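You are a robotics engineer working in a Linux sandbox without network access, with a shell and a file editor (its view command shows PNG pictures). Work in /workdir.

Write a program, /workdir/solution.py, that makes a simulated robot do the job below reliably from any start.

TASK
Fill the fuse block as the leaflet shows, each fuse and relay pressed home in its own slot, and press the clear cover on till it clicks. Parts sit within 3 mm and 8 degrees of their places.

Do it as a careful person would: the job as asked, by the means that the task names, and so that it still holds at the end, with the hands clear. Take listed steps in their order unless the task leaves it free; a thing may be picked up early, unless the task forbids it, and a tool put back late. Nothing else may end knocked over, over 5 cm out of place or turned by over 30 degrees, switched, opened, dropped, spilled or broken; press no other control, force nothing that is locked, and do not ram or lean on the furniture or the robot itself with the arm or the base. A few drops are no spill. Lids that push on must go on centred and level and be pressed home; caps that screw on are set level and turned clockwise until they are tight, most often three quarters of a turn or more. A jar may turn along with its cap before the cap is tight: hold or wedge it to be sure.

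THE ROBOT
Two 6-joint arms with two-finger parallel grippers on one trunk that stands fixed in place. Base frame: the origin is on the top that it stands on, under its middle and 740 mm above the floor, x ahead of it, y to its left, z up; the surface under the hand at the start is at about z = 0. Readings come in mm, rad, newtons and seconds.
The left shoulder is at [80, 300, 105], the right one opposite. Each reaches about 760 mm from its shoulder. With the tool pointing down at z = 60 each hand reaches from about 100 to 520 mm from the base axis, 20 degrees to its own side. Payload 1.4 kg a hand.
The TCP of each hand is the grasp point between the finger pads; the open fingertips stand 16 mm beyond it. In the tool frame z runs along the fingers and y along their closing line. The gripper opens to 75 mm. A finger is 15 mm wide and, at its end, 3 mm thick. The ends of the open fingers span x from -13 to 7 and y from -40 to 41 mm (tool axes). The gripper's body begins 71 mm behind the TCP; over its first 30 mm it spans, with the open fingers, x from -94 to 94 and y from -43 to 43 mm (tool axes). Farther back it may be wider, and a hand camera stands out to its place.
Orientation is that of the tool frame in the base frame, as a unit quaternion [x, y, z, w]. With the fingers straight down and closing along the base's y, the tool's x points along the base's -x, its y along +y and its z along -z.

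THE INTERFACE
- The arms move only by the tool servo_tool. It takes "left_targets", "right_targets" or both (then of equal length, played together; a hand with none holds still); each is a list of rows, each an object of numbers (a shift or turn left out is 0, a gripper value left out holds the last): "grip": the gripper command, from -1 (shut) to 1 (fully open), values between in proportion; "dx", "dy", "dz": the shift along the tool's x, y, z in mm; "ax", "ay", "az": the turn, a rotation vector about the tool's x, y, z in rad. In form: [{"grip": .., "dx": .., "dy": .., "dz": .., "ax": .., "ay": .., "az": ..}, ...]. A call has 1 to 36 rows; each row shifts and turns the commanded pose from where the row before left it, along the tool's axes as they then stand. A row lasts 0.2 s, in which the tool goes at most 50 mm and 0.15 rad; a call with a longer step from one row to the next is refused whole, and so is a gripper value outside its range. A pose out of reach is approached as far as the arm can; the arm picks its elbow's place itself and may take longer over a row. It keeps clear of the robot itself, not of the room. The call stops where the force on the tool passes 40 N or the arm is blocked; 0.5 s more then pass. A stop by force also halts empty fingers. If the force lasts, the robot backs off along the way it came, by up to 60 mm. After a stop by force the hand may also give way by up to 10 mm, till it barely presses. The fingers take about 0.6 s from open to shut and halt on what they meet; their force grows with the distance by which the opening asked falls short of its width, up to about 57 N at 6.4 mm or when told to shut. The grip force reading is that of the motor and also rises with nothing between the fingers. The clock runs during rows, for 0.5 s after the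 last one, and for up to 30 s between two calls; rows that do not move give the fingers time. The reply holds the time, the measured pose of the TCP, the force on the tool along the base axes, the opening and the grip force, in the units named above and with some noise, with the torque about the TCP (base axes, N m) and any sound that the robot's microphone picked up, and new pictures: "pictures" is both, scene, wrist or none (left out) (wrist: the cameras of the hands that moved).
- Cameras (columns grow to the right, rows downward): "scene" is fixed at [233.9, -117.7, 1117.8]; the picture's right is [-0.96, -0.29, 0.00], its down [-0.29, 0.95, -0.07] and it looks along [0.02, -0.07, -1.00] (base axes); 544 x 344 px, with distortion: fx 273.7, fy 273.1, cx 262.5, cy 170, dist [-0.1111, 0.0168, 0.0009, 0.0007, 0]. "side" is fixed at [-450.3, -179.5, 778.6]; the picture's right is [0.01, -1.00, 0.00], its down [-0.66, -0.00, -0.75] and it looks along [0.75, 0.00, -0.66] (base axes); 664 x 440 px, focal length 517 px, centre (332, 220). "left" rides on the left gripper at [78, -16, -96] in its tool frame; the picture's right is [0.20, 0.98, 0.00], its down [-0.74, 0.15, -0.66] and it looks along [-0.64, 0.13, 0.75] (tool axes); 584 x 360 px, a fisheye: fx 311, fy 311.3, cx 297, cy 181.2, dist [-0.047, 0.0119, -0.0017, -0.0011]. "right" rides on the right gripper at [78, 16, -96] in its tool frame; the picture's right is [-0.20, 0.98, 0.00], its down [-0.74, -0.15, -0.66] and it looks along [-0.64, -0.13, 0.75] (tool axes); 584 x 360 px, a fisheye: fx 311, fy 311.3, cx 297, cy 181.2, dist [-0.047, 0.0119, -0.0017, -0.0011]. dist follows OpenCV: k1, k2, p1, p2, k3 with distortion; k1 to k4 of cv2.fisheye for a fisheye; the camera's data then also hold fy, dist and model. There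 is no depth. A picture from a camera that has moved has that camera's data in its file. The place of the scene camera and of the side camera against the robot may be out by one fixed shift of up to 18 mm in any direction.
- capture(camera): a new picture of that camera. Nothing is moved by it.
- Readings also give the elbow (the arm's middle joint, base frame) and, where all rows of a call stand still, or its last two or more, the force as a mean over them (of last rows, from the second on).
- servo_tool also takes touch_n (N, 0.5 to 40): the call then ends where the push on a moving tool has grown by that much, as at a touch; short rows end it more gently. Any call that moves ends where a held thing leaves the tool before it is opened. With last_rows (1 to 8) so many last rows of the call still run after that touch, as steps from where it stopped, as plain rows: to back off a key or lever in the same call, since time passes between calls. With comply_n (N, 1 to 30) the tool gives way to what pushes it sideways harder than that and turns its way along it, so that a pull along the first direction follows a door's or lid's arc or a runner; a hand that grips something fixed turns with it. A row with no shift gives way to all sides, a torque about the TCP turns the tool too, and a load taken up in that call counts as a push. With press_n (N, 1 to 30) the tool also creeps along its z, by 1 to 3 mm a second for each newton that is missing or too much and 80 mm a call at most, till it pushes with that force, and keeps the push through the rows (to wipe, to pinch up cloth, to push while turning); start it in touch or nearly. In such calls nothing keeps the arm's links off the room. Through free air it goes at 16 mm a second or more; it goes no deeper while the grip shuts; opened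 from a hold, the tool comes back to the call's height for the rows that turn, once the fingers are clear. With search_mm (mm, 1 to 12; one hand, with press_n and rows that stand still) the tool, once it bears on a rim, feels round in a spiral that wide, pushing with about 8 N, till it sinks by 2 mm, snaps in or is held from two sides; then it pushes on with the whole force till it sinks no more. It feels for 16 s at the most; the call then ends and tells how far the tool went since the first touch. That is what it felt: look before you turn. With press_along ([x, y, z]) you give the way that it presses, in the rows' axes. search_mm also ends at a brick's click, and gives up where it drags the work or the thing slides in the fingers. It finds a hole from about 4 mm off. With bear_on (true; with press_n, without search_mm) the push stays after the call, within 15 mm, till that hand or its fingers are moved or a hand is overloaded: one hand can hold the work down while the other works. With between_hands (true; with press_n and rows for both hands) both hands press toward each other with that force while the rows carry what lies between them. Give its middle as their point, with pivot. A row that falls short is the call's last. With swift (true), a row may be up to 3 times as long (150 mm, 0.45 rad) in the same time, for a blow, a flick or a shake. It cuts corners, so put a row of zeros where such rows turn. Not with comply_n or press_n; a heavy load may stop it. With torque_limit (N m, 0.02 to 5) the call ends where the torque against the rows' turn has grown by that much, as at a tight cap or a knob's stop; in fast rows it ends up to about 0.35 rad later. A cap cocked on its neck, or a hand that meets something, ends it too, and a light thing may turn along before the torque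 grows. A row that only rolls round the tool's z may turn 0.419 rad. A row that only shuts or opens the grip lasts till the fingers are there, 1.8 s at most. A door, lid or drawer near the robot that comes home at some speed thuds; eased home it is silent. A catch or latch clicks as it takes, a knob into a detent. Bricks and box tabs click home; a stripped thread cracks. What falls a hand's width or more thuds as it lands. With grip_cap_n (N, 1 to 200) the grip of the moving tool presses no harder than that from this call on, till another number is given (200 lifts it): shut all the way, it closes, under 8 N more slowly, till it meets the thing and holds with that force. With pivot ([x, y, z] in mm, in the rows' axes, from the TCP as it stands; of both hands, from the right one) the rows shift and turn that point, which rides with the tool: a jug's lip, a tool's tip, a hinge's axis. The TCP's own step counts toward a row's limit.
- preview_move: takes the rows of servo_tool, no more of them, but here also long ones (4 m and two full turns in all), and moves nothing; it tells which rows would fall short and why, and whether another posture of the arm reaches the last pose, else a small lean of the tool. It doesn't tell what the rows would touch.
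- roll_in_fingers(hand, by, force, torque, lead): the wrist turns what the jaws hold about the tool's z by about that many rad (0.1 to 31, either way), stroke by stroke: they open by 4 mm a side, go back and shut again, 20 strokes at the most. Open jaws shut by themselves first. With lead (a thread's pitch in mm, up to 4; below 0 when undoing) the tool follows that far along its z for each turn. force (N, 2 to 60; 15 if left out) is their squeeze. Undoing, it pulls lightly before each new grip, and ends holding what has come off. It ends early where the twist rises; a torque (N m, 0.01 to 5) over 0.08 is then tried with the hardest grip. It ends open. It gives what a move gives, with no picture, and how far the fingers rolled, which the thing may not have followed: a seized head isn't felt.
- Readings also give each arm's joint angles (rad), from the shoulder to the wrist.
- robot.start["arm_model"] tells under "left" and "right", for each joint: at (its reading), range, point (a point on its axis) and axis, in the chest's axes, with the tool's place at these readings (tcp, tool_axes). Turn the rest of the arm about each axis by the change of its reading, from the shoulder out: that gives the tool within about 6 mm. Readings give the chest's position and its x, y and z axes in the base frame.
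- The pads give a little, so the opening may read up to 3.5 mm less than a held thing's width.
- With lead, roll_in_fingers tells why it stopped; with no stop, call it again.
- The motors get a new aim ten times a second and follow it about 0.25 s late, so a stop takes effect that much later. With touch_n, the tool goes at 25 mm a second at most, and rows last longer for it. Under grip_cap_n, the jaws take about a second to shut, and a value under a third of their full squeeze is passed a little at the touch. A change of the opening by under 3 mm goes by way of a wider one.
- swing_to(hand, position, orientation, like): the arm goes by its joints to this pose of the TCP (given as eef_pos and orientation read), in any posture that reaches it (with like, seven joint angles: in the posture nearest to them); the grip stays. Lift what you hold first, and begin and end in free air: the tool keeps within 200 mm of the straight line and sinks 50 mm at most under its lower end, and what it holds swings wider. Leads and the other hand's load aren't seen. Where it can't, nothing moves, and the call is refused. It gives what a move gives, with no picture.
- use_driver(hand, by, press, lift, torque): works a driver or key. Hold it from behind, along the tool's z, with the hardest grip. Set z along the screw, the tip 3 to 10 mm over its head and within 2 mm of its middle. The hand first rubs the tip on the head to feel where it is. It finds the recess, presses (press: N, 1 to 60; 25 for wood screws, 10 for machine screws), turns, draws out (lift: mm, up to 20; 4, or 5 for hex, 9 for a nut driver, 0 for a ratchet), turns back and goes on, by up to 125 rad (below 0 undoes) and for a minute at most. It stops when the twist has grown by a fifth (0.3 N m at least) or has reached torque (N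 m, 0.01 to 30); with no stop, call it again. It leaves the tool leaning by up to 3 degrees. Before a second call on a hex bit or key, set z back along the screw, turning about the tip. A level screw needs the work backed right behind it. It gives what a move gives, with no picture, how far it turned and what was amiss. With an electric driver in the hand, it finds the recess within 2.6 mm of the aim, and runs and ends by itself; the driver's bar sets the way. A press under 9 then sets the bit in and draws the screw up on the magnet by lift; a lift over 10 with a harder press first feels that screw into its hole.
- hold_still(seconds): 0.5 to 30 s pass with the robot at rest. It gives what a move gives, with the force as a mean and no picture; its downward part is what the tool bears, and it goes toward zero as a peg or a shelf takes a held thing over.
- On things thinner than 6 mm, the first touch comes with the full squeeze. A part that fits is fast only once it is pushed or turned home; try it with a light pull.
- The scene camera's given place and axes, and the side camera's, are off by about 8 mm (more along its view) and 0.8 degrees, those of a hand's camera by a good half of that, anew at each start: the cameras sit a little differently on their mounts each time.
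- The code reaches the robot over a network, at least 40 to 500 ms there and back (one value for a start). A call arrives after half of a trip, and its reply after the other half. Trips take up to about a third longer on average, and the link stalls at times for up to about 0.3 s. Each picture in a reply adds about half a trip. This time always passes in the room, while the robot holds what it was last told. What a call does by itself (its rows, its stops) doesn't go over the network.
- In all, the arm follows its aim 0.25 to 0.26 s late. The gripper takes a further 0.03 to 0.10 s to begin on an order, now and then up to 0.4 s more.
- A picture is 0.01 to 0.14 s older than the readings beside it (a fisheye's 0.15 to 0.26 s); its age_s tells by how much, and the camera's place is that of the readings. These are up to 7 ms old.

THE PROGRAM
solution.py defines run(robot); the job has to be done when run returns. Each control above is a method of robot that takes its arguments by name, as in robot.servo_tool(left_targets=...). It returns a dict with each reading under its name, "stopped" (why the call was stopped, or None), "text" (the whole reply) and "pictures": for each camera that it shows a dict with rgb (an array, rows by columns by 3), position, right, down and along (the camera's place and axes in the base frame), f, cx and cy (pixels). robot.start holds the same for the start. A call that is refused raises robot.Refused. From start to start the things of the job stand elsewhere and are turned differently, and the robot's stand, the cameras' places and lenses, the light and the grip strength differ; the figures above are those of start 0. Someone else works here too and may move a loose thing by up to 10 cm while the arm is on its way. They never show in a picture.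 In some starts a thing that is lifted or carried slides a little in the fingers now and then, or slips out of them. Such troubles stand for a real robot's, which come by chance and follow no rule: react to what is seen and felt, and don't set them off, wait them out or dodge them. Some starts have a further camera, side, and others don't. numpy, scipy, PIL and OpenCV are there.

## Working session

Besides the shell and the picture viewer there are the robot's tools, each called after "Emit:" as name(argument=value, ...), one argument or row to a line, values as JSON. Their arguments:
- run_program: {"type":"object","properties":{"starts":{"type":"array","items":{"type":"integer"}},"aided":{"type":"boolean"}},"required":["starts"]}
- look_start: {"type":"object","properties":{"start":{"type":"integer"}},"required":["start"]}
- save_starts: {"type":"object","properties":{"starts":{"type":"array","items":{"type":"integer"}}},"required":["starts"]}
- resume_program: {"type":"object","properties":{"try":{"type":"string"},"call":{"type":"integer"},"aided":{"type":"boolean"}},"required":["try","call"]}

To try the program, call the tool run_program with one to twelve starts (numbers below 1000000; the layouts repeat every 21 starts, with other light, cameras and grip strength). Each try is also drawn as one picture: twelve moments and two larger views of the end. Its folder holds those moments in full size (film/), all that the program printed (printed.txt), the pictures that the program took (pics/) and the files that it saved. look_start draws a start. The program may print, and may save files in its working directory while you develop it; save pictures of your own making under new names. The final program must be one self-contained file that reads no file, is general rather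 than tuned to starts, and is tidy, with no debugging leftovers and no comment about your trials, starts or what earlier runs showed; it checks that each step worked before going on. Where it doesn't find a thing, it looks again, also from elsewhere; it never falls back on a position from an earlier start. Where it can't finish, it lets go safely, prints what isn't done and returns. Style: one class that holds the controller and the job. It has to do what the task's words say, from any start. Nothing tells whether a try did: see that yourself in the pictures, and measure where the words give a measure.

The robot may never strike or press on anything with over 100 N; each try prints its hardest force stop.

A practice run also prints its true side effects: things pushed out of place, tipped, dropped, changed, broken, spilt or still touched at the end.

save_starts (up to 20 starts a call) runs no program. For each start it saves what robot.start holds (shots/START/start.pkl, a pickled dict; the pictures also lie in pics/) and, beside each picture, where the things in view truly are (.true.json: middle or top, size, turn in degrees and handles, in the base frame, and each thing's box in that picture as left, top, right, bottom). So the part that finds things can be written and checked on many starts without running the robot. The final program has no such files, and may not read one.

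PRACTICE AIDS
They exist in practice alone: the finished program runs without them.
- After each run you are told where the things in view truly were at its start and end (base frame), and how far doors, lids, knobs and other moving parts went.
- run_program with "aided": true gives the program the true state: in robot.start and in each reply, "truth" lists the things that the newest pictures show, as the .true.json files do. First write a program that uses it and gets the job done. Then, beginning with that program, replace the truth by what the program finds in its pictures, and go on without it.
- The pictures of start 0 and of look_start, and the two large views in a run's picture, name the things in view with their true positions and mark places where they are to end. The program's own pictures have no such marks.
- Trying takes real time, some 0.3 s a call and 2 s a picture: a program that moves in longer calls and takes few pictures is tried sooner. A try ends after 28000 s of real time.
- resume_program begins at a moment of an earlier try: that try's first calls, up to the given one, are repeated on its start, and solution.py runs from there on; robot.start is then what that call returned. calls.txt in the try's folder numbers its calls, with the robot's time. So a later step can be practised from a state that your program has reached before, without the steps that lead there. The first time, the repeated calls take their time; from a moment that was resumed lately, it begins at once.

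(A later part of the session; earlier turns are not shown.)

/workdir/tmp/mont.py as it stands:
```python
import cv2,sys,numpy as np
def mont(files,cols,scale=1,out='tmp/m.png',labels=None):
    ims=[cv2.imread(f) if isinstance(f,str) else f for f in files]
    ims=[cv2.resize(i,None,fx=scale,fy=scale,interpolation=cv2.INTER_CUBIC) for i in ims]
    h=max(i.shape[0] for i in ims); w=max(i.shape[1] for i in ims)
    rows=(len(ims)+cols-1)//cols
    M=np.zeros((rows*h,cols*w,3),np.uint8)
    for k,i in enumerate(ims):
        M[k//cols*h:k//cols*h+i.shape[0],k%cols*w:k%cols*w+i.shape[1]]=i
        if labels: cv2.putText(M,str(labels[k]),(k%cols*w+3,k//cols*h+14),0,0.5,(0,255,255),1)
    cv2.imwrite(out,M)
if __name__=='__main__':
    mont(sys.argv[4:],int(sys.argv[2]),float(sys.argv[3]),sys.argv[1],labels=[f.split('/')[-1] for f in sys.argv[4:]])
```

```bash
cd /workdir; ls runs/004_start1 runs/004_start1/pics; head -c 2500 runs/004_start1/printed.txt; cat runs/004_start1/calls.txt | cut -c1-300 | head -20; python3 tmp/mont.py tmp/m.png 3 1 runs/004_start1/pics/*right.png
```

```text
runs/004_start1:
calls.txt
film
film.png
pics
printed.txt
solution.py

runs/004_start1/pics:
000_left.json
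000_left.png
000_right.json
000_right.png
000_scene.json
000_scene.png
000_side.json
000_side.png
001_right.json
001_right.png
002_right.json
002_right.png
003_right.json
003_right.png
005_right.json
005_right.png
006_right.json
006_right.png
007_right.json
007_right.png
008_right.json
008_right.png
010_right.json
010_right.png
011_right.json
011_right.png
012_right.json
012_right.png
014_right.json
014_right.png
015_right.json
015_right.png
/workdir/runs/004_start1 3.13.15 (main, Aug  5 2026, 12:25:43) [GCC 15.3.0] ['.link', 'solution.py', 'printed.txt', 'pics'] True
['Refused', 'start']
cmd [ 330. -170.  140.] err [ 1.4  0.9 -1.1] [0.3 0.2 0.2] None [2.2, 0.5, -0.4] [0.391, 0.271, 0.0, 1.463, 1.41, 1.564, 0.387]
t: 2.0
left_eef_pos: [396.9, 296.4, 116.5]
left_orientation: [0.0, 1.0, -0.003, -0.007]
left_ft_force: [-0.1, -0.7, 0.4]
left_mean force: [0.21, -0.39, 0.21]
left_torque: [0.03, -0.01, -0.04]
left_width: 74.6
left_gripper_force: 0.1
left_joint angles: [0.007, 0.44, 0.0, 1.323, 1.393, 1.566, 0.007]
left_elbow: [190.0, 298.9, 347.0]
right_eef_pos: [331.4, -169.1, 138.9]
right_orientation: [-0.002, 1.0, 0.003, -0.002]
right_ft_force: [2.2, 0.5, -0.4]
right_mean force: [1.74, 0.39, 0.22]
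right_torque: [0.08, -0.03, 0.01]
right_width: 75.1
right_gripper_force: 0.0
right_joint angles: [0.391, 0.271, 0.0, 1.463, 1.41, 1.564, 0.387]
right_elbow: [141.2, -267.3, 359.0]
right joints allow a turn about the tool's z of: [1.571, -2.618]
chest position: [-0.2, 0.2, 105.1]
chest axes: [[1.0, 0.0, 0.0], [0.0, 1.0, 0.0], [0.0, 0.0, 1.0]]
cmd [ 330. -170.  100.] err [0.  0.8 0.3] [0.3 0.3 0.1] None [1.5, -0.3, 1.1] [0.391, 0.265, 0.0, 1.623, 1.257, 1.564, 0.391]
cmd [ 300. -170.   70.] err [0.6 0.5 0.2] [0.2 0.3 0.1] None [3.3, 1.2, 1.0] [0.426, 0.182, 0.0, 1.847, 1.117, 1.564, 0.424]
cmd [ 330. -170.   90.] err [-2.3 -1.1 -1.3] [-0.1 -1.5  0.1] None [-3.0, -1.0, 0.0] [0.344, 0.543, 0.0, 1.379, 1.525, 1.466, 0.325]
cmd [ 300. -170.   70.] err [-0.6 -2.  -3. ] [-0.2 -1.   0.2] None [3.6, 0.6, 0.1] [0.367, 0.461, 0.0, 1.597, 1.398, 1.457, 0.347]
cmd [ 300. -130.   60.] err [ -0.8 -15.4   4.3] [-1.4 -1.4  0.4] None [-1.9, -6.3, 3.0] [0.443, 0.501, 0.0, 1.545, 1.403, 1.457, 0.426]
cmd [ 300. -210.   60.] err [ 6.2 20.9  4.5] [ 4.6 -3.5 -1.6] None [2.5, 5.0, 5.6] [0.281, 0.405, 0.0, 1.669, 1.323, 1.408, 0.274]
cmd [ 400. -170.  120.] err [-4.3 -0.6 -4.1] [0.1 0.  0.1] None [-0.5, 0.2, -0.8] [0.353, 0.342, 0.0, 1.442, 1.192, 1.628, 0.346]
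cmd [ 430. -200.  100.] err [-2.7  1.7  1.9] [ 0.3 -0.7 -0.2] None [0.0, 0.9, -0.3] [0.271, 0.335, 0.0, 1.511, 1.028, 1.639, 0.265]
cmd [ 440. -100.  170.] err [-2.9 -3.1  0.6] [ 0.2 -1.2  0. ] None [-3.5, -1.6, -3.6] [0.52, 0.391, 0.0, 1.189, 1.157, 1.787, 0.475]
cmd [440. -30. 170.] err [-4.7 -1.4  1.7] [ 0.2 -1.1  0. ] None [-3.9, -3.9, -2.7] [0.665, 0.607, 0.0, 0.848, 1.314, 1.843, 0.614]
cmd [ 440. -200.  200.] err [-2.  -1.   0.4] [-0.2 -0.7 -0.1] None [3.4, 2.7, 4.11 2.0 s servo_tool
2 3.5 s servo_tool
3 5.2 s servo_tool
4 6.9 s servo_tool
5 8.4 s servo_tool
6 9.9 s servo_tool
7 11.6 s servo_tool
8 13.7 s servo_tool
9 15.2 s servo_tool
10 17.3 s servo_tool
11 19.0 s servo_tool
12 21.3 s servo_tool
13 21.6 s preview_move
```

View /workdir/tmp/m.png

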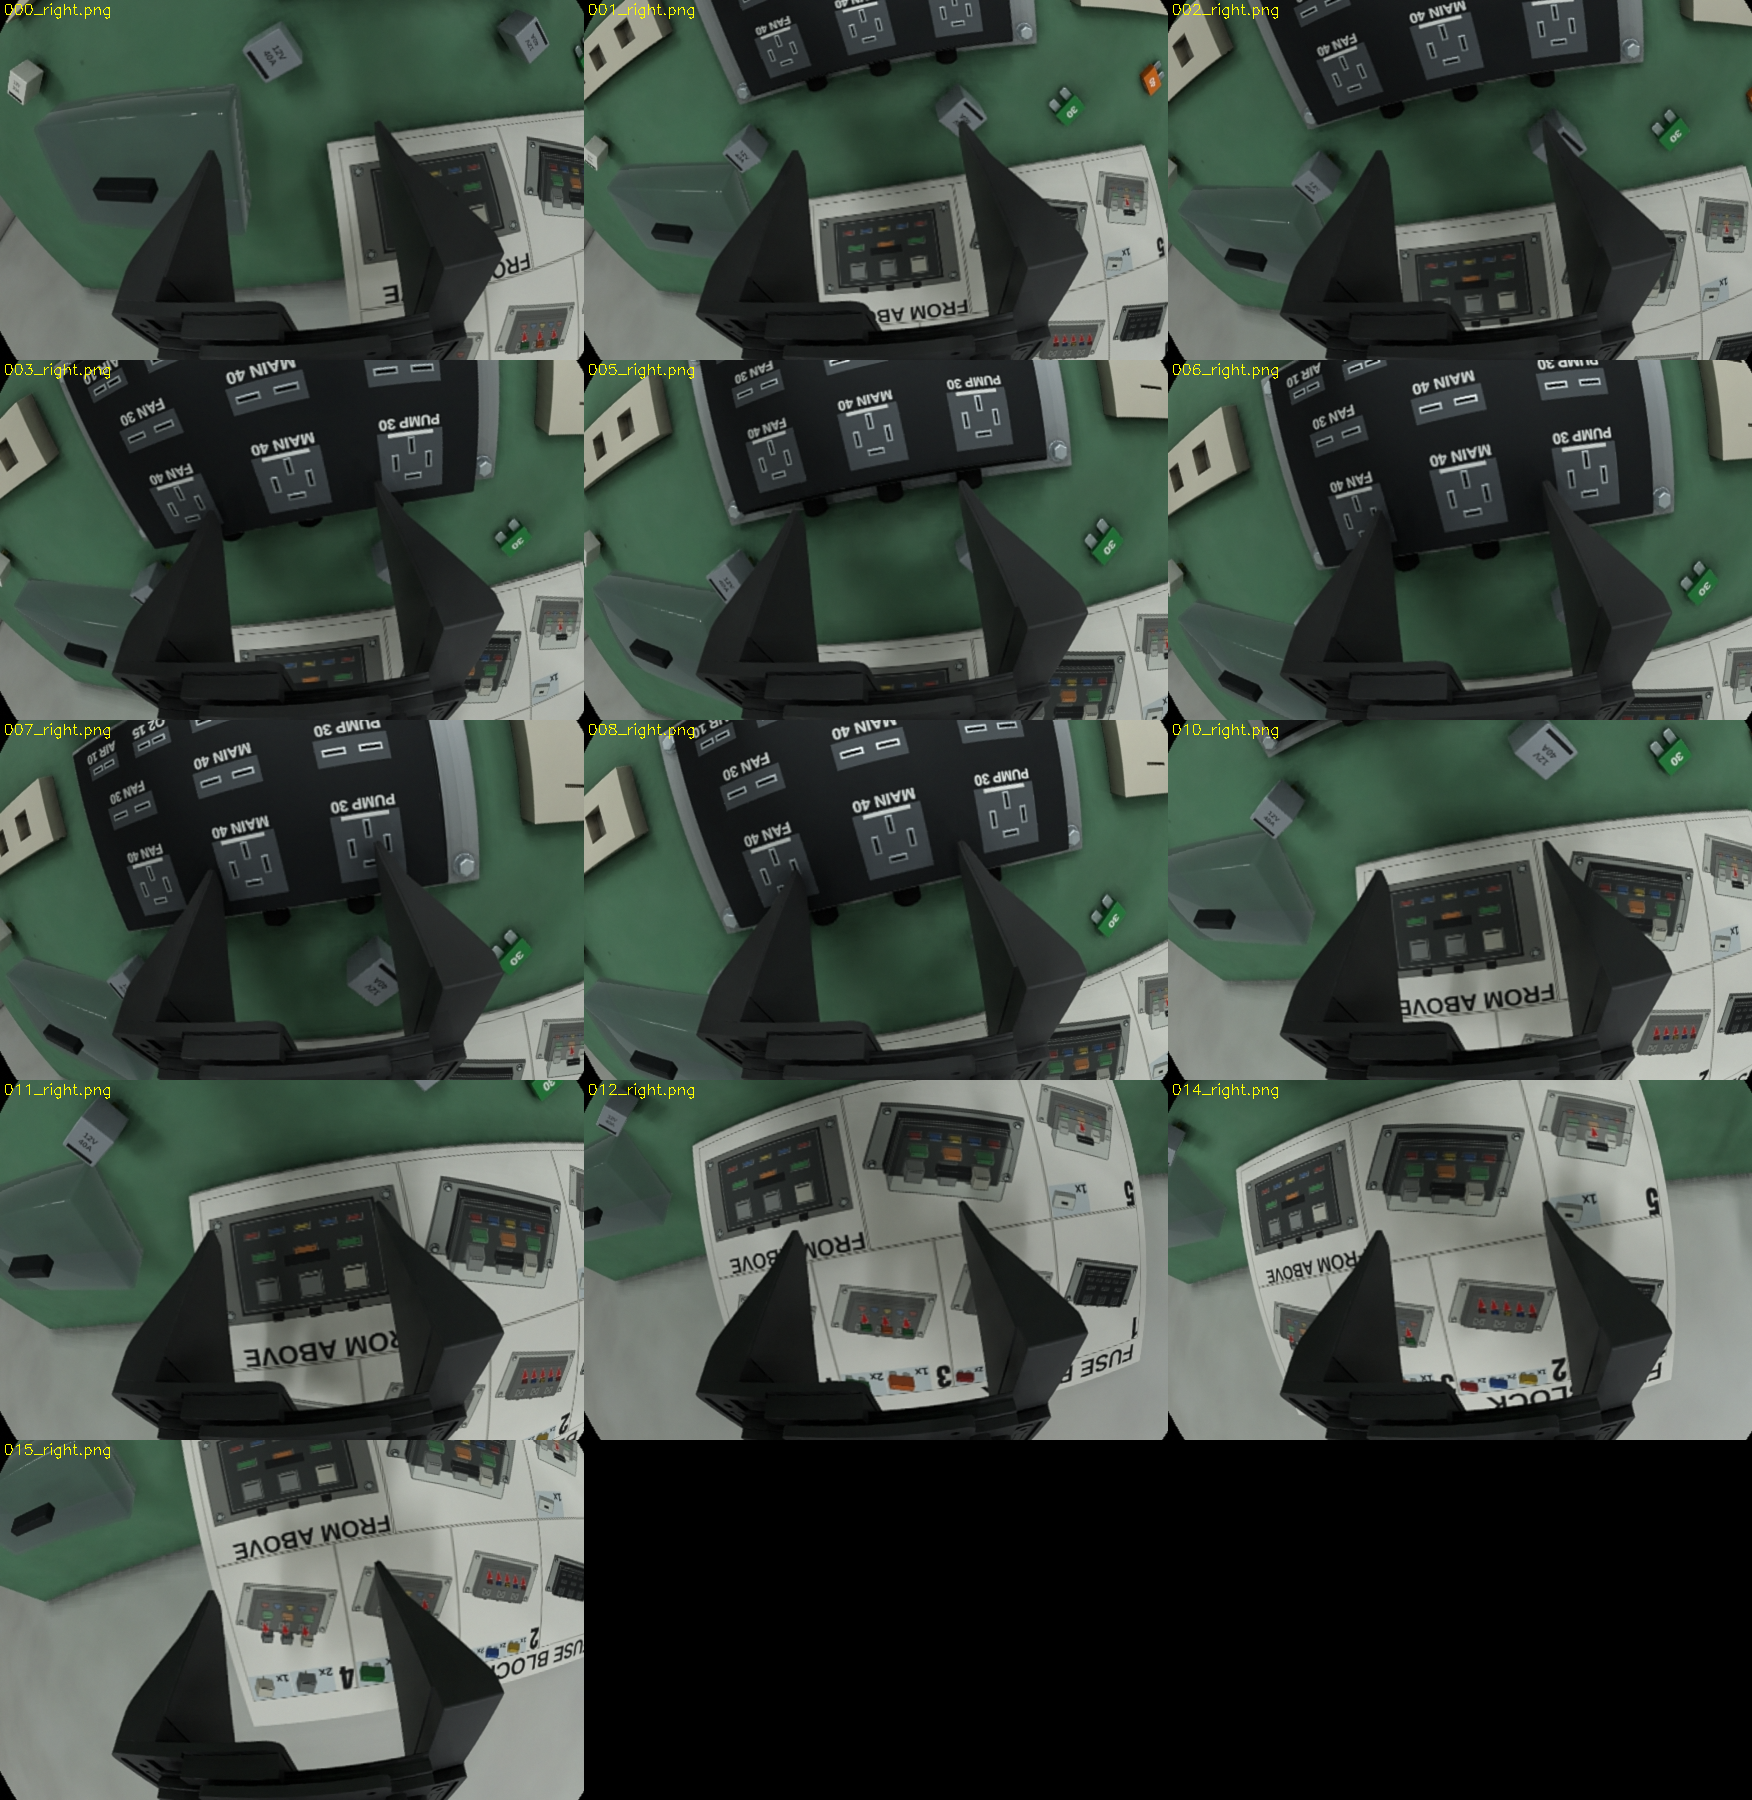

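```bash
cd /workdir; cat > cam.py <<'E'
import numpy as np, cv2, json, pickle, glob
def loadpic(path):
    d=json.load(open(path.replace('.png','.json')))
    d['rgb']=cv2.imread(path)[:,:,::-1].copy()
    for k in('position','right','down','along'): d[k]=np.array(d[k],float)
    return d
def camR(p):
    R=np.stack([p['right'],p['down'],p['along']],1)
    u,_,v=np.linalg.svd(R); return u@v
def proj_cam(p,X):
    X=np.asarray(X,float); x,y,z=X[...,0],X[...,1],X[...,2]
    k=p.get('dist'); m=p.get('model')
    if m=='fisheye':
        r=np.hypot(x,y)+1e-12; t=np.arctan2(r,z); t2=t*t
        s=t*(1+t2*(k[0]+t2*(k[1]+t2*(k[2]+t2*k[3]))))/r; a,b=x*s,y*s
    else:
        a,b=x/z,y/z
        if k is not None:
            r2=a*a+b*b; s=1+r2*(k[0]+r2*(k[1]+r2*k[4]))
            a,b=a*s+2*k[2]*a*b+k[3]*(r2+2*a*a),b*s+k[2]*(r2+2*b*b)+2*k[3]*a*b
    return np.stack([p['f']*a+p['cx'],p.get('fy',p['f'])*b+p['cy']],-1)
def proj(p,X,R=None,t=None):
    R=camR(p) if R is None else R; t=p['position'] if t is None else t
    return proj_cam(p,(np.asarray(X,float)-t)@R)
def warp(p,o,ex,ey,w,h,s,R=None,t=None):
    u,v=np.meshgrid(np.arange(int(w*s))/s,np.arange(int(h*s))/s)
    X=np.array(o,float)+u[...,None]*np.array(ex)+v[...,None]*np.array(ey)
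    m=proj(p,X,R,t).astype(np.float32)
    return cv2.remap(p['rgb'],m[...,0],m[...,1],cv2.INTER_CUBIC)
def truth(s):
    o={}
    for ss in (s%21,s%21+21):
        for f in glob.glob(f'/workdir/shots/{ss}/pics/*.true.json'):
            for t in json.load(open(f))['things']: o[(t['name'],tuple(t['centre']))]=t
    return list(o.values())
E
cat > tmp/leaf.py <<'E'
import sys; sys.path[:0]=['/workdir','/workdir/tmp']
from cam import *; from mont import mont
ims=[];lab=[]
for s in range(21):
    L=[t for t in truth(s) if t['name']=='leaflet'][0]
    a=np.radians(L['yaw']); ex=np.array([np.cos(a),np.sin(a),0]); ey=np.array([-np.sin(a),np.cos(a),0])
    c=np.array(L['centre']); c[2]=0
    bot=c-ey*96; top=c+ey*40+[0,0,262]
    dn=(bot-top)/np.linalg.norm(bot-top)
    for ss,cam in [(s,'side'),(s,'scene'),((s+21) if s<19 else s,'side')]:
        p=loadpic(f'shots/{ss}/pics/000_{cam}.png')
        ims.append(warp(p,top+dn*140+ex*(-70),ex,dn,300,170,0.65)[:,:,::-1]); lab.append(ss)
mont(ims,9,1,labels=lab)
E
python3 tmp/leaf.py; python3 -c "
import cv2
a=cv2.imread('runs/004_start1/pics/011_right.png')[::-1,::-1]; b=cv2.imread('runs/004_start1/pics/003_right.png')[::-1,::-1]
import numpy as np
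cv2.imwrite('tmp/m2.png',np.vstack([cv2.resize(a[90:270,20:420],None,fx=3.5,fy=3.5,interpolation=cv2.INTER_CUBIC),cv2.resize(b[160:360,80:480],None,fx=3.5,fy=3.5,interpolation=cv2.INTER_CUBIC)]))"
```

```text
(no output)
```

View /workdir/tmp/m.png

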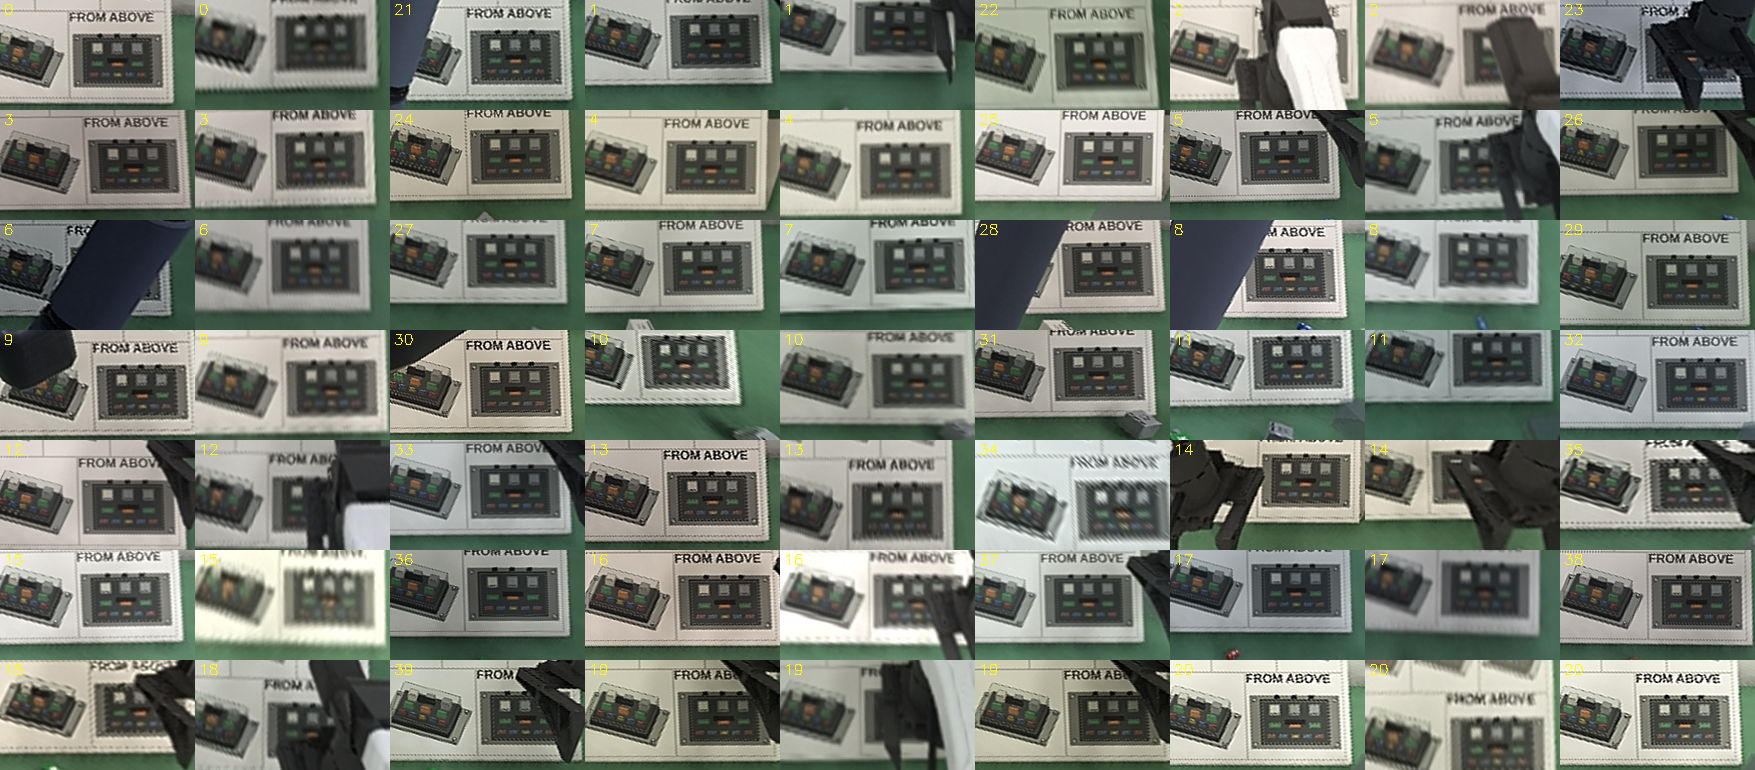

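View /workdir/tmp/m2.png

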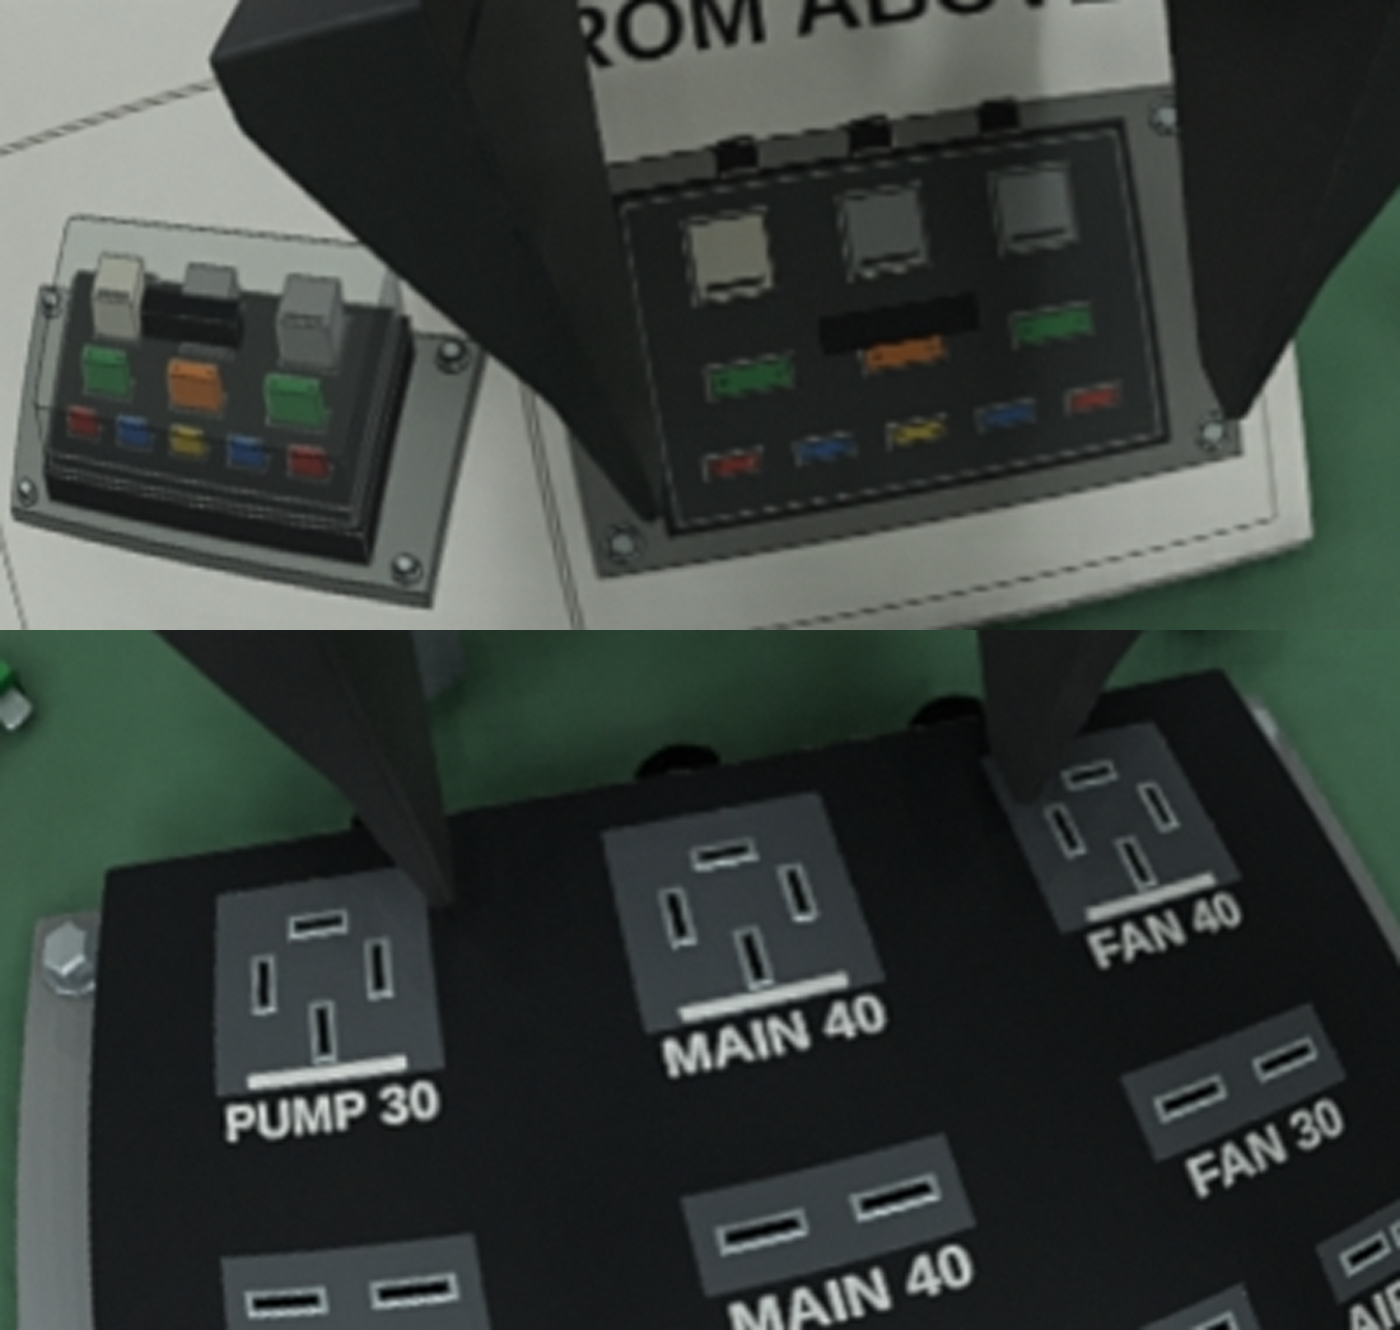

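```bash
cd /workdir
python3 - <<'E'
import pickle,numpy as np
from scipy.spatial.transform import Rotation as Rot
np.set_printoptions(precision=2,suppress=True)
for s in (0,4,3):
  d=pickle.load(open(f'shots/{s}/start.pkl','rb'))
  for h in('left','right'):
    m=d['arm_model'][h]; P=np.array(m['point']+[m['tcp']]); A=np.array(m['axis']); T=np.array(m['tool_axes']).T
    q0=np.array([0,0,0,0,0,np.pi/2,0])
    for j in range(7):
        if j==2: continue
        a=A[j]/np.linalg.norm(A[j]); R=Rot.from_rotvec(a*(q0[j]-m['at'][j])).as_matrix()
        P[j+1:]=(P[j+1:]-P[j])@R.T+P[j]; A[j+1:]=A[j+1:]@R.T; T=R@T
    print(s,h,P.tolist() and np.round(P,1).tolist(),np.round(A,3).tolist(),np.round(T,3).tolist())
E
```

```text
0 left [[60.0, 300.0, -40.9], [80.0, 300.0, 0.0], [80.0, 300.0, 0.0], [80.0, 300.0, 264.1], [20.0, 299.9, 509.0], [-19.6, 300.0, 583.1], [20.0, 300.0, 618.3], [64.0, 300.0, 749.3]] [[0.0, 0.0, -1.0], [0.0, 1.0, 0.0], [0.0, 0.0, 0.0], [0.0, 1.0, 0.0], [0.0, 1.0, -0.0], [-1.0, 0.0, -0.0], [0.0, -0.0, -1.0]] [[1.0, 0.0, -0.0], [0.0, 1.0, 0.0], [0.0, 0.0, 1.0]]
0 right [[60.0, -300.0, -40.9], [80.0, -299.9, 0.0], [80.0, -299.9, 0.0], [80.0, -300.0, 264.0], [19.9, -300.0, 509.0], [-19.5, -300.1, 583.0], [19.9, -300.0, 618.3], [63.9, -300.0, 749.3]] [[0.0, 0.0, 1.0], [-0.0, 1.0, 0.0], [0.0, 0.0, 0.0], [-0.0, 1.0, 0.0], [-0.0, 1.0, -0.0], [1.0, 0.0, -0.0], [0.0, 0.0, 1.0]] [[1.0, -0.0, 0.0], [0.0, 1.0, 0.0], [-0.0, 0.0, 1.0]]
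4 left [[60.0, 300.0, -40.9], [80.0, 300.0, 0.0], [80.0, 300.0, 0.0], [80.0, 299.9, 264.1], [20.0, 300.0, 509.0], [-19.6, 300.0, 583.1], [20.0, 300.0, 618.4], [64.0, 300.0, 749.4]] [[0.0, 0.0, -1.0], [0.0, 1.0, 0.0], [0.0, 0.0, 0.0], [0.0, 1.0, 0.0], [0.0, 1.0, 0.0], [-1.0, 0.0, 0.0], [-0.0, 0.0, -1.0]] [[1.0, 0.0, 0.0], [0.0, 1.0, -0.0], [-0.0, 0.0, 1.0]]
4 right [[60.0, -300.0, -40.9], [80.0, -300.0, 0.0], [80.0, -300.0, 0.0], [80.0, -300.0, 264.0], [20.0, -300.0, 509.0], [-19.5, -300.0, 583.0], [20.1, -300.0, 618.3], [64.1, -300.1, 749.2]] [[0.0, 0.0, 1.0], [-0.0, 1.0, 0.0], [0.0, 0.0, 0.0], [-0.0, 1.0, 0.0], [-0.0, 1.0, 0.0], [1.0, 0.0, -0.0], [0.0, -0.0, 1.0]] [[1.0, -0.0, 0.0], [0.0, 1.0, -0.0], [-0.0, 0.0, 1.0]]
3 left [[60.0, 300.0, -40.9], [80.0, 300.0, -0.0], [80.0, 300.0, -0.0], [80.0, 300.0, 264.0], [20.0, 300.0, 509.0], [-19.5, 300.0, 583.0], [20.0, 300.0, 618.3], [64.1, 300.0, 749.3]] [[0.0, 0.0, -1.0], [0.0, 1.0, 0.0], [0.0, 0.0, 0.0], [0.0, 1.0, -0.0], [0.0, 1.0, -0.0], [-1.0, 0.0, 0.0], [-0.0, 0.0, -1.0]] [[1.0, -0.0, 0.0], [-0.0, 1.0, -0.0], [-0.0, 0.0, 1.0]]
3 right [[60.0, -300.0, -40.9], [80.0, -299.9, 0.0], [80.0, -299.9, 0.0], [80.0, -300.0, 264.1], [20.1, -300.0, 509.0], [-19.5, -300.0, 583.0], [20.0, -300.0, 618.3], [64.1, -300.0, 749.3]] [[0.0, 0.0, 1.0], [-0.0, 1.0, 0.0], [0.0, 0.0, 0.0], [-0.0, 1.0, 0.0], [-0.0, 1.0, -0.0], [1.0, 0.0, -0.0], [0.0, -0.0, 1.0]] [[1.0, -0.0, 0.0], [0.0, 1.0, -0.0], [-0.0, -0.0, 1.0]]
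```

```bash
cd /workdir; cat > dev.py <<'E'
import numpy as np, pickle, time
from scipy.spatial.transform import Rotation as Rot
np.set_printoptions(precision=2,suppress=True,linewidth=200)
def Rx(a): c,s=np.cos(a),np.sin(a); return np.array([[1,0,0],[0,c,-s],[0,s,c]])
def Ry(a): c,s=np.cos(a),np.sin(a); return np.array([[c,0,s],[0,1,0],[-s,0,c]])
def Rz(a): c,s=np.cos(a),np.sin(a); return np.array([[c,-s,0],[s,c,0],[0,0,1]])
def rv(R): return Rot.from_matrix(R).as_rotvec()
def rm(v): return Rot.from_rotvec(v).as_matrix()
BASE={'left':np.array([60,300,105.]),'right':np.array([60,-300,105.])}
LO=np.array([-2.5,-1.535,0.035,-1.535,-1.535,-2.059]); HI=np.array([2.5,2.059,3.054,1.535,1.535,2.059])
def canon(h,j):
    s=1 if h=='right' else -1
    return np.array([s*j[0],j[1],j[3],j[4],s*(j[5]-np.pi/2),s*j[6]])
def fk(h,q,frames=False):
    R=Rz(q[0]); p=BASE[h].copy(); F=[(p,R[:,2])]
    p=p+R@[20,0,0]; R=R@Ry(q[1]); F.append((p,R[:,1]))
    p=p+R@[0,0,264]; R=R@Ry(q[2]); F.append((p,R[:,1]))
    p=p+R@[-60,0,245]; R=R@Ry(q[3]); F.append((p,R[:,1]))
    p=p+R@[0,0,74]; R=R@Rx(q[4]); F.append((p,R[:,0]))
    R=R@Rz(q[5]); F.append((p,R[:,2])); p=p+R@[44,0,166.3]
    return (p,R,F) if frames else (p,R)
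def ik(h,p,R):
    W=p-R@[44,0,166.3]-BASE[h]
    q1=np.arctan2(W[1],W[0]); M=Rz(-q1)@R
    b=-np.arcsin(M[1,2]); a=np.arctan2(M[0,2],M[2,2])%(2*np.pi); c=np.arctan2(M[1,0],M[1,1])
    r=np.hypot(W[0],W[1])-20-74*np.sin(a); z=W[2]-74*np.cos(a)
    L1,L2,off=264,np.hypot(60,245),np.arctan2(60,245)
    ce=(r*r+z*z-L1*L1-L2*L2)/(2*L1*L2)
    if abs(ce)>1: return None
    e=np.arccos(ce); q2=np.arctan2(r,z)-np.arctan2(L2*np.sin(e),L1+L2*ce); q3=e+off
    return np.array([q1,q2,q3,a-q2-q3,b,c])
def ok(q,m=0.03): return q is not None and (q>LO+m).all() and (q<HI-m).all()
D=np.diag([-1.,1,-1])
def ori(yaw=0,pitch=0,roll=0): return Rot.from_euler('ZYX',[yaw,-pitch,roll],degrees=True).as_matrix()@D
class Dev:
    def __init__(s,robot):
        s.robot=robot; s.r=robot.start; s.log=[dict(kind='start',reply=robot.start)]
        s.cmd={h:s.pose(h) for h in BASE}
    def q(s,h): return canon(h,s.r[h+'_joint angles'])
    def pose(s,h): return np.array(s.r[h+'_eef_pos']),fk(h,s.q(h))[1]
    def path(s,h,poses,still=1,grip=None,**kw):
        rows=[]; p0,R0=s.cmd[h]
        for p,R in poses:
            d=R0.T@(p-p0); w=rv(R0.T@R)
            rows.append(dict(dx=d[0],dy=d[1],dz=d[2],ax=w[0],ay=w[1],az=w[2])); p0,R0=p,R
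        rows+=[{'dx':0.} for _ in range(still)]
        if grip is not None: rows[0]['grip']=grip
        s.cmd[h]=(p0,R0)
        while len(rows)>36:
            s.robot.servo_tool(**{h+'_targets':rows[:36]}); rows=rows[36:]
        s.r=s.robot.servo_tool(**{h+'_targets':rows},**kw)
        s.log.append(dict(kind='move',hand=h,cmd=s.cmd[h],reply=s.r,kw=kw))
        if s.r['stopped']: print('STOP',s.r['stopped']); s.cmd[h]=s.pose(h)
        return s.r
    def go(s,h,p,R,step=30,astep=0.12,**kw):
        p=np.array(p,float); p0,R0=s.cmd[h]; w=rv(R0.T@R)
        n=int(max(np.linalg.norm(p-p0)/step,np.linalg.norm(w)/astep))+1
        return s.path(h,[(p0+(p-p0)*i/n,R0@rm(w*i/n)) for i in range(1,n+1)],**kw)
    def goq(s,h,q,**kw):
        q0=ik(h,*s.cmd[h]); n=1
        while True:
            P=[fk(h,q0+(q-q0)*i/n) for i in range(n+1)]
            if all(np.linalg.norm(a[0]-b[0])<35 and np.linalg.norm(rv(a[1].T@b[1]))<0.14 for a,b in zip(P,P[1:])): break
            n+=1
        return s.path(h,P[1:],**kw)
    def save(s): pickle.dump(s.log,open('log.pkl','wb'))
E
cat > solution.py <<'E'
import sys; sys.path.insert(0,'/workdir')
from dev import *
HULL=np.array([[x,y,16] for x in(-13,7) for y in(-41,41)]+[[x,y,z] for x in(-94,104) for y in(-65,65) for z in(-65,-120)],float)
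def run(robot):
    d=Dev(robot); h='right'
    tr={t['name']:t for t in robot.start['truth']} if 'truth' in robot.start else {}
    f=tr['fuse holder']; a=np.radians(f['yaw']); ex=np.array([np.cos(a),np.sin(a),0]); ey=np.array([-ex[1],ex[0],0])
    B=np.array(f['centre'])+270*ex; B[2]=45
    L=np.array(tr['leaflet']['centre'])
    print(B)
    rng=np.random.default_rng(0)
    cam=np.array([78,16,-96.]); along=np.array([-0.64,-0.13,0.75])
    def clear(q):
        p,R=fk(h,q); P=HULL@R.T+p
        return P[:,2].min()>80 and ((P-L)@ey-0.45*P[:,2]<-96-25).all()
    n=0; q0=d.q(h)
    d.go(h,[330,-280,140],ori(0,0)); q0=d.q(h)
    while n<44:
        R=ori(rng.uniform(-70,110),rng.uniform(-15,45),rng.uniform(-30,30))
        T=B+ex*rng.uniform(-50,50)+ey*rng.uniform(-30,30)
        v=R@(along+[0.2,0,0.18]); v/=np.linalg.norm(v)
        p=T-v*rng.uniform(160,300)-R@cam
        q=ik(h,p,R)
        if not ok(q,0.08) or v[2]>-0.5: continue
        if not all(clear(q0+(q-q0)*t) for t in np.linspace(0.1,1,10)): continue
        r=d.goq(h,q,still=2,pictures='wrist'); q0=q; n+=1
        print(n,q,np.degrees(d.q(h)-q),r['right_ft_force'])
    d.go(h,[250,-280,160],ori(0,10))
    d.go(h,[250,-500,160],ori(-40,10))
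    for g in (1,0.6,0.2,-0.2,-0.6,-0.85,-1,1):
        r=d.path(h,[],still=3,grip=g,pictures='wrist'); print(g,r['right_width'],r['right_gripper_force'])
    d.save()
E
```

```text
(no output)
```

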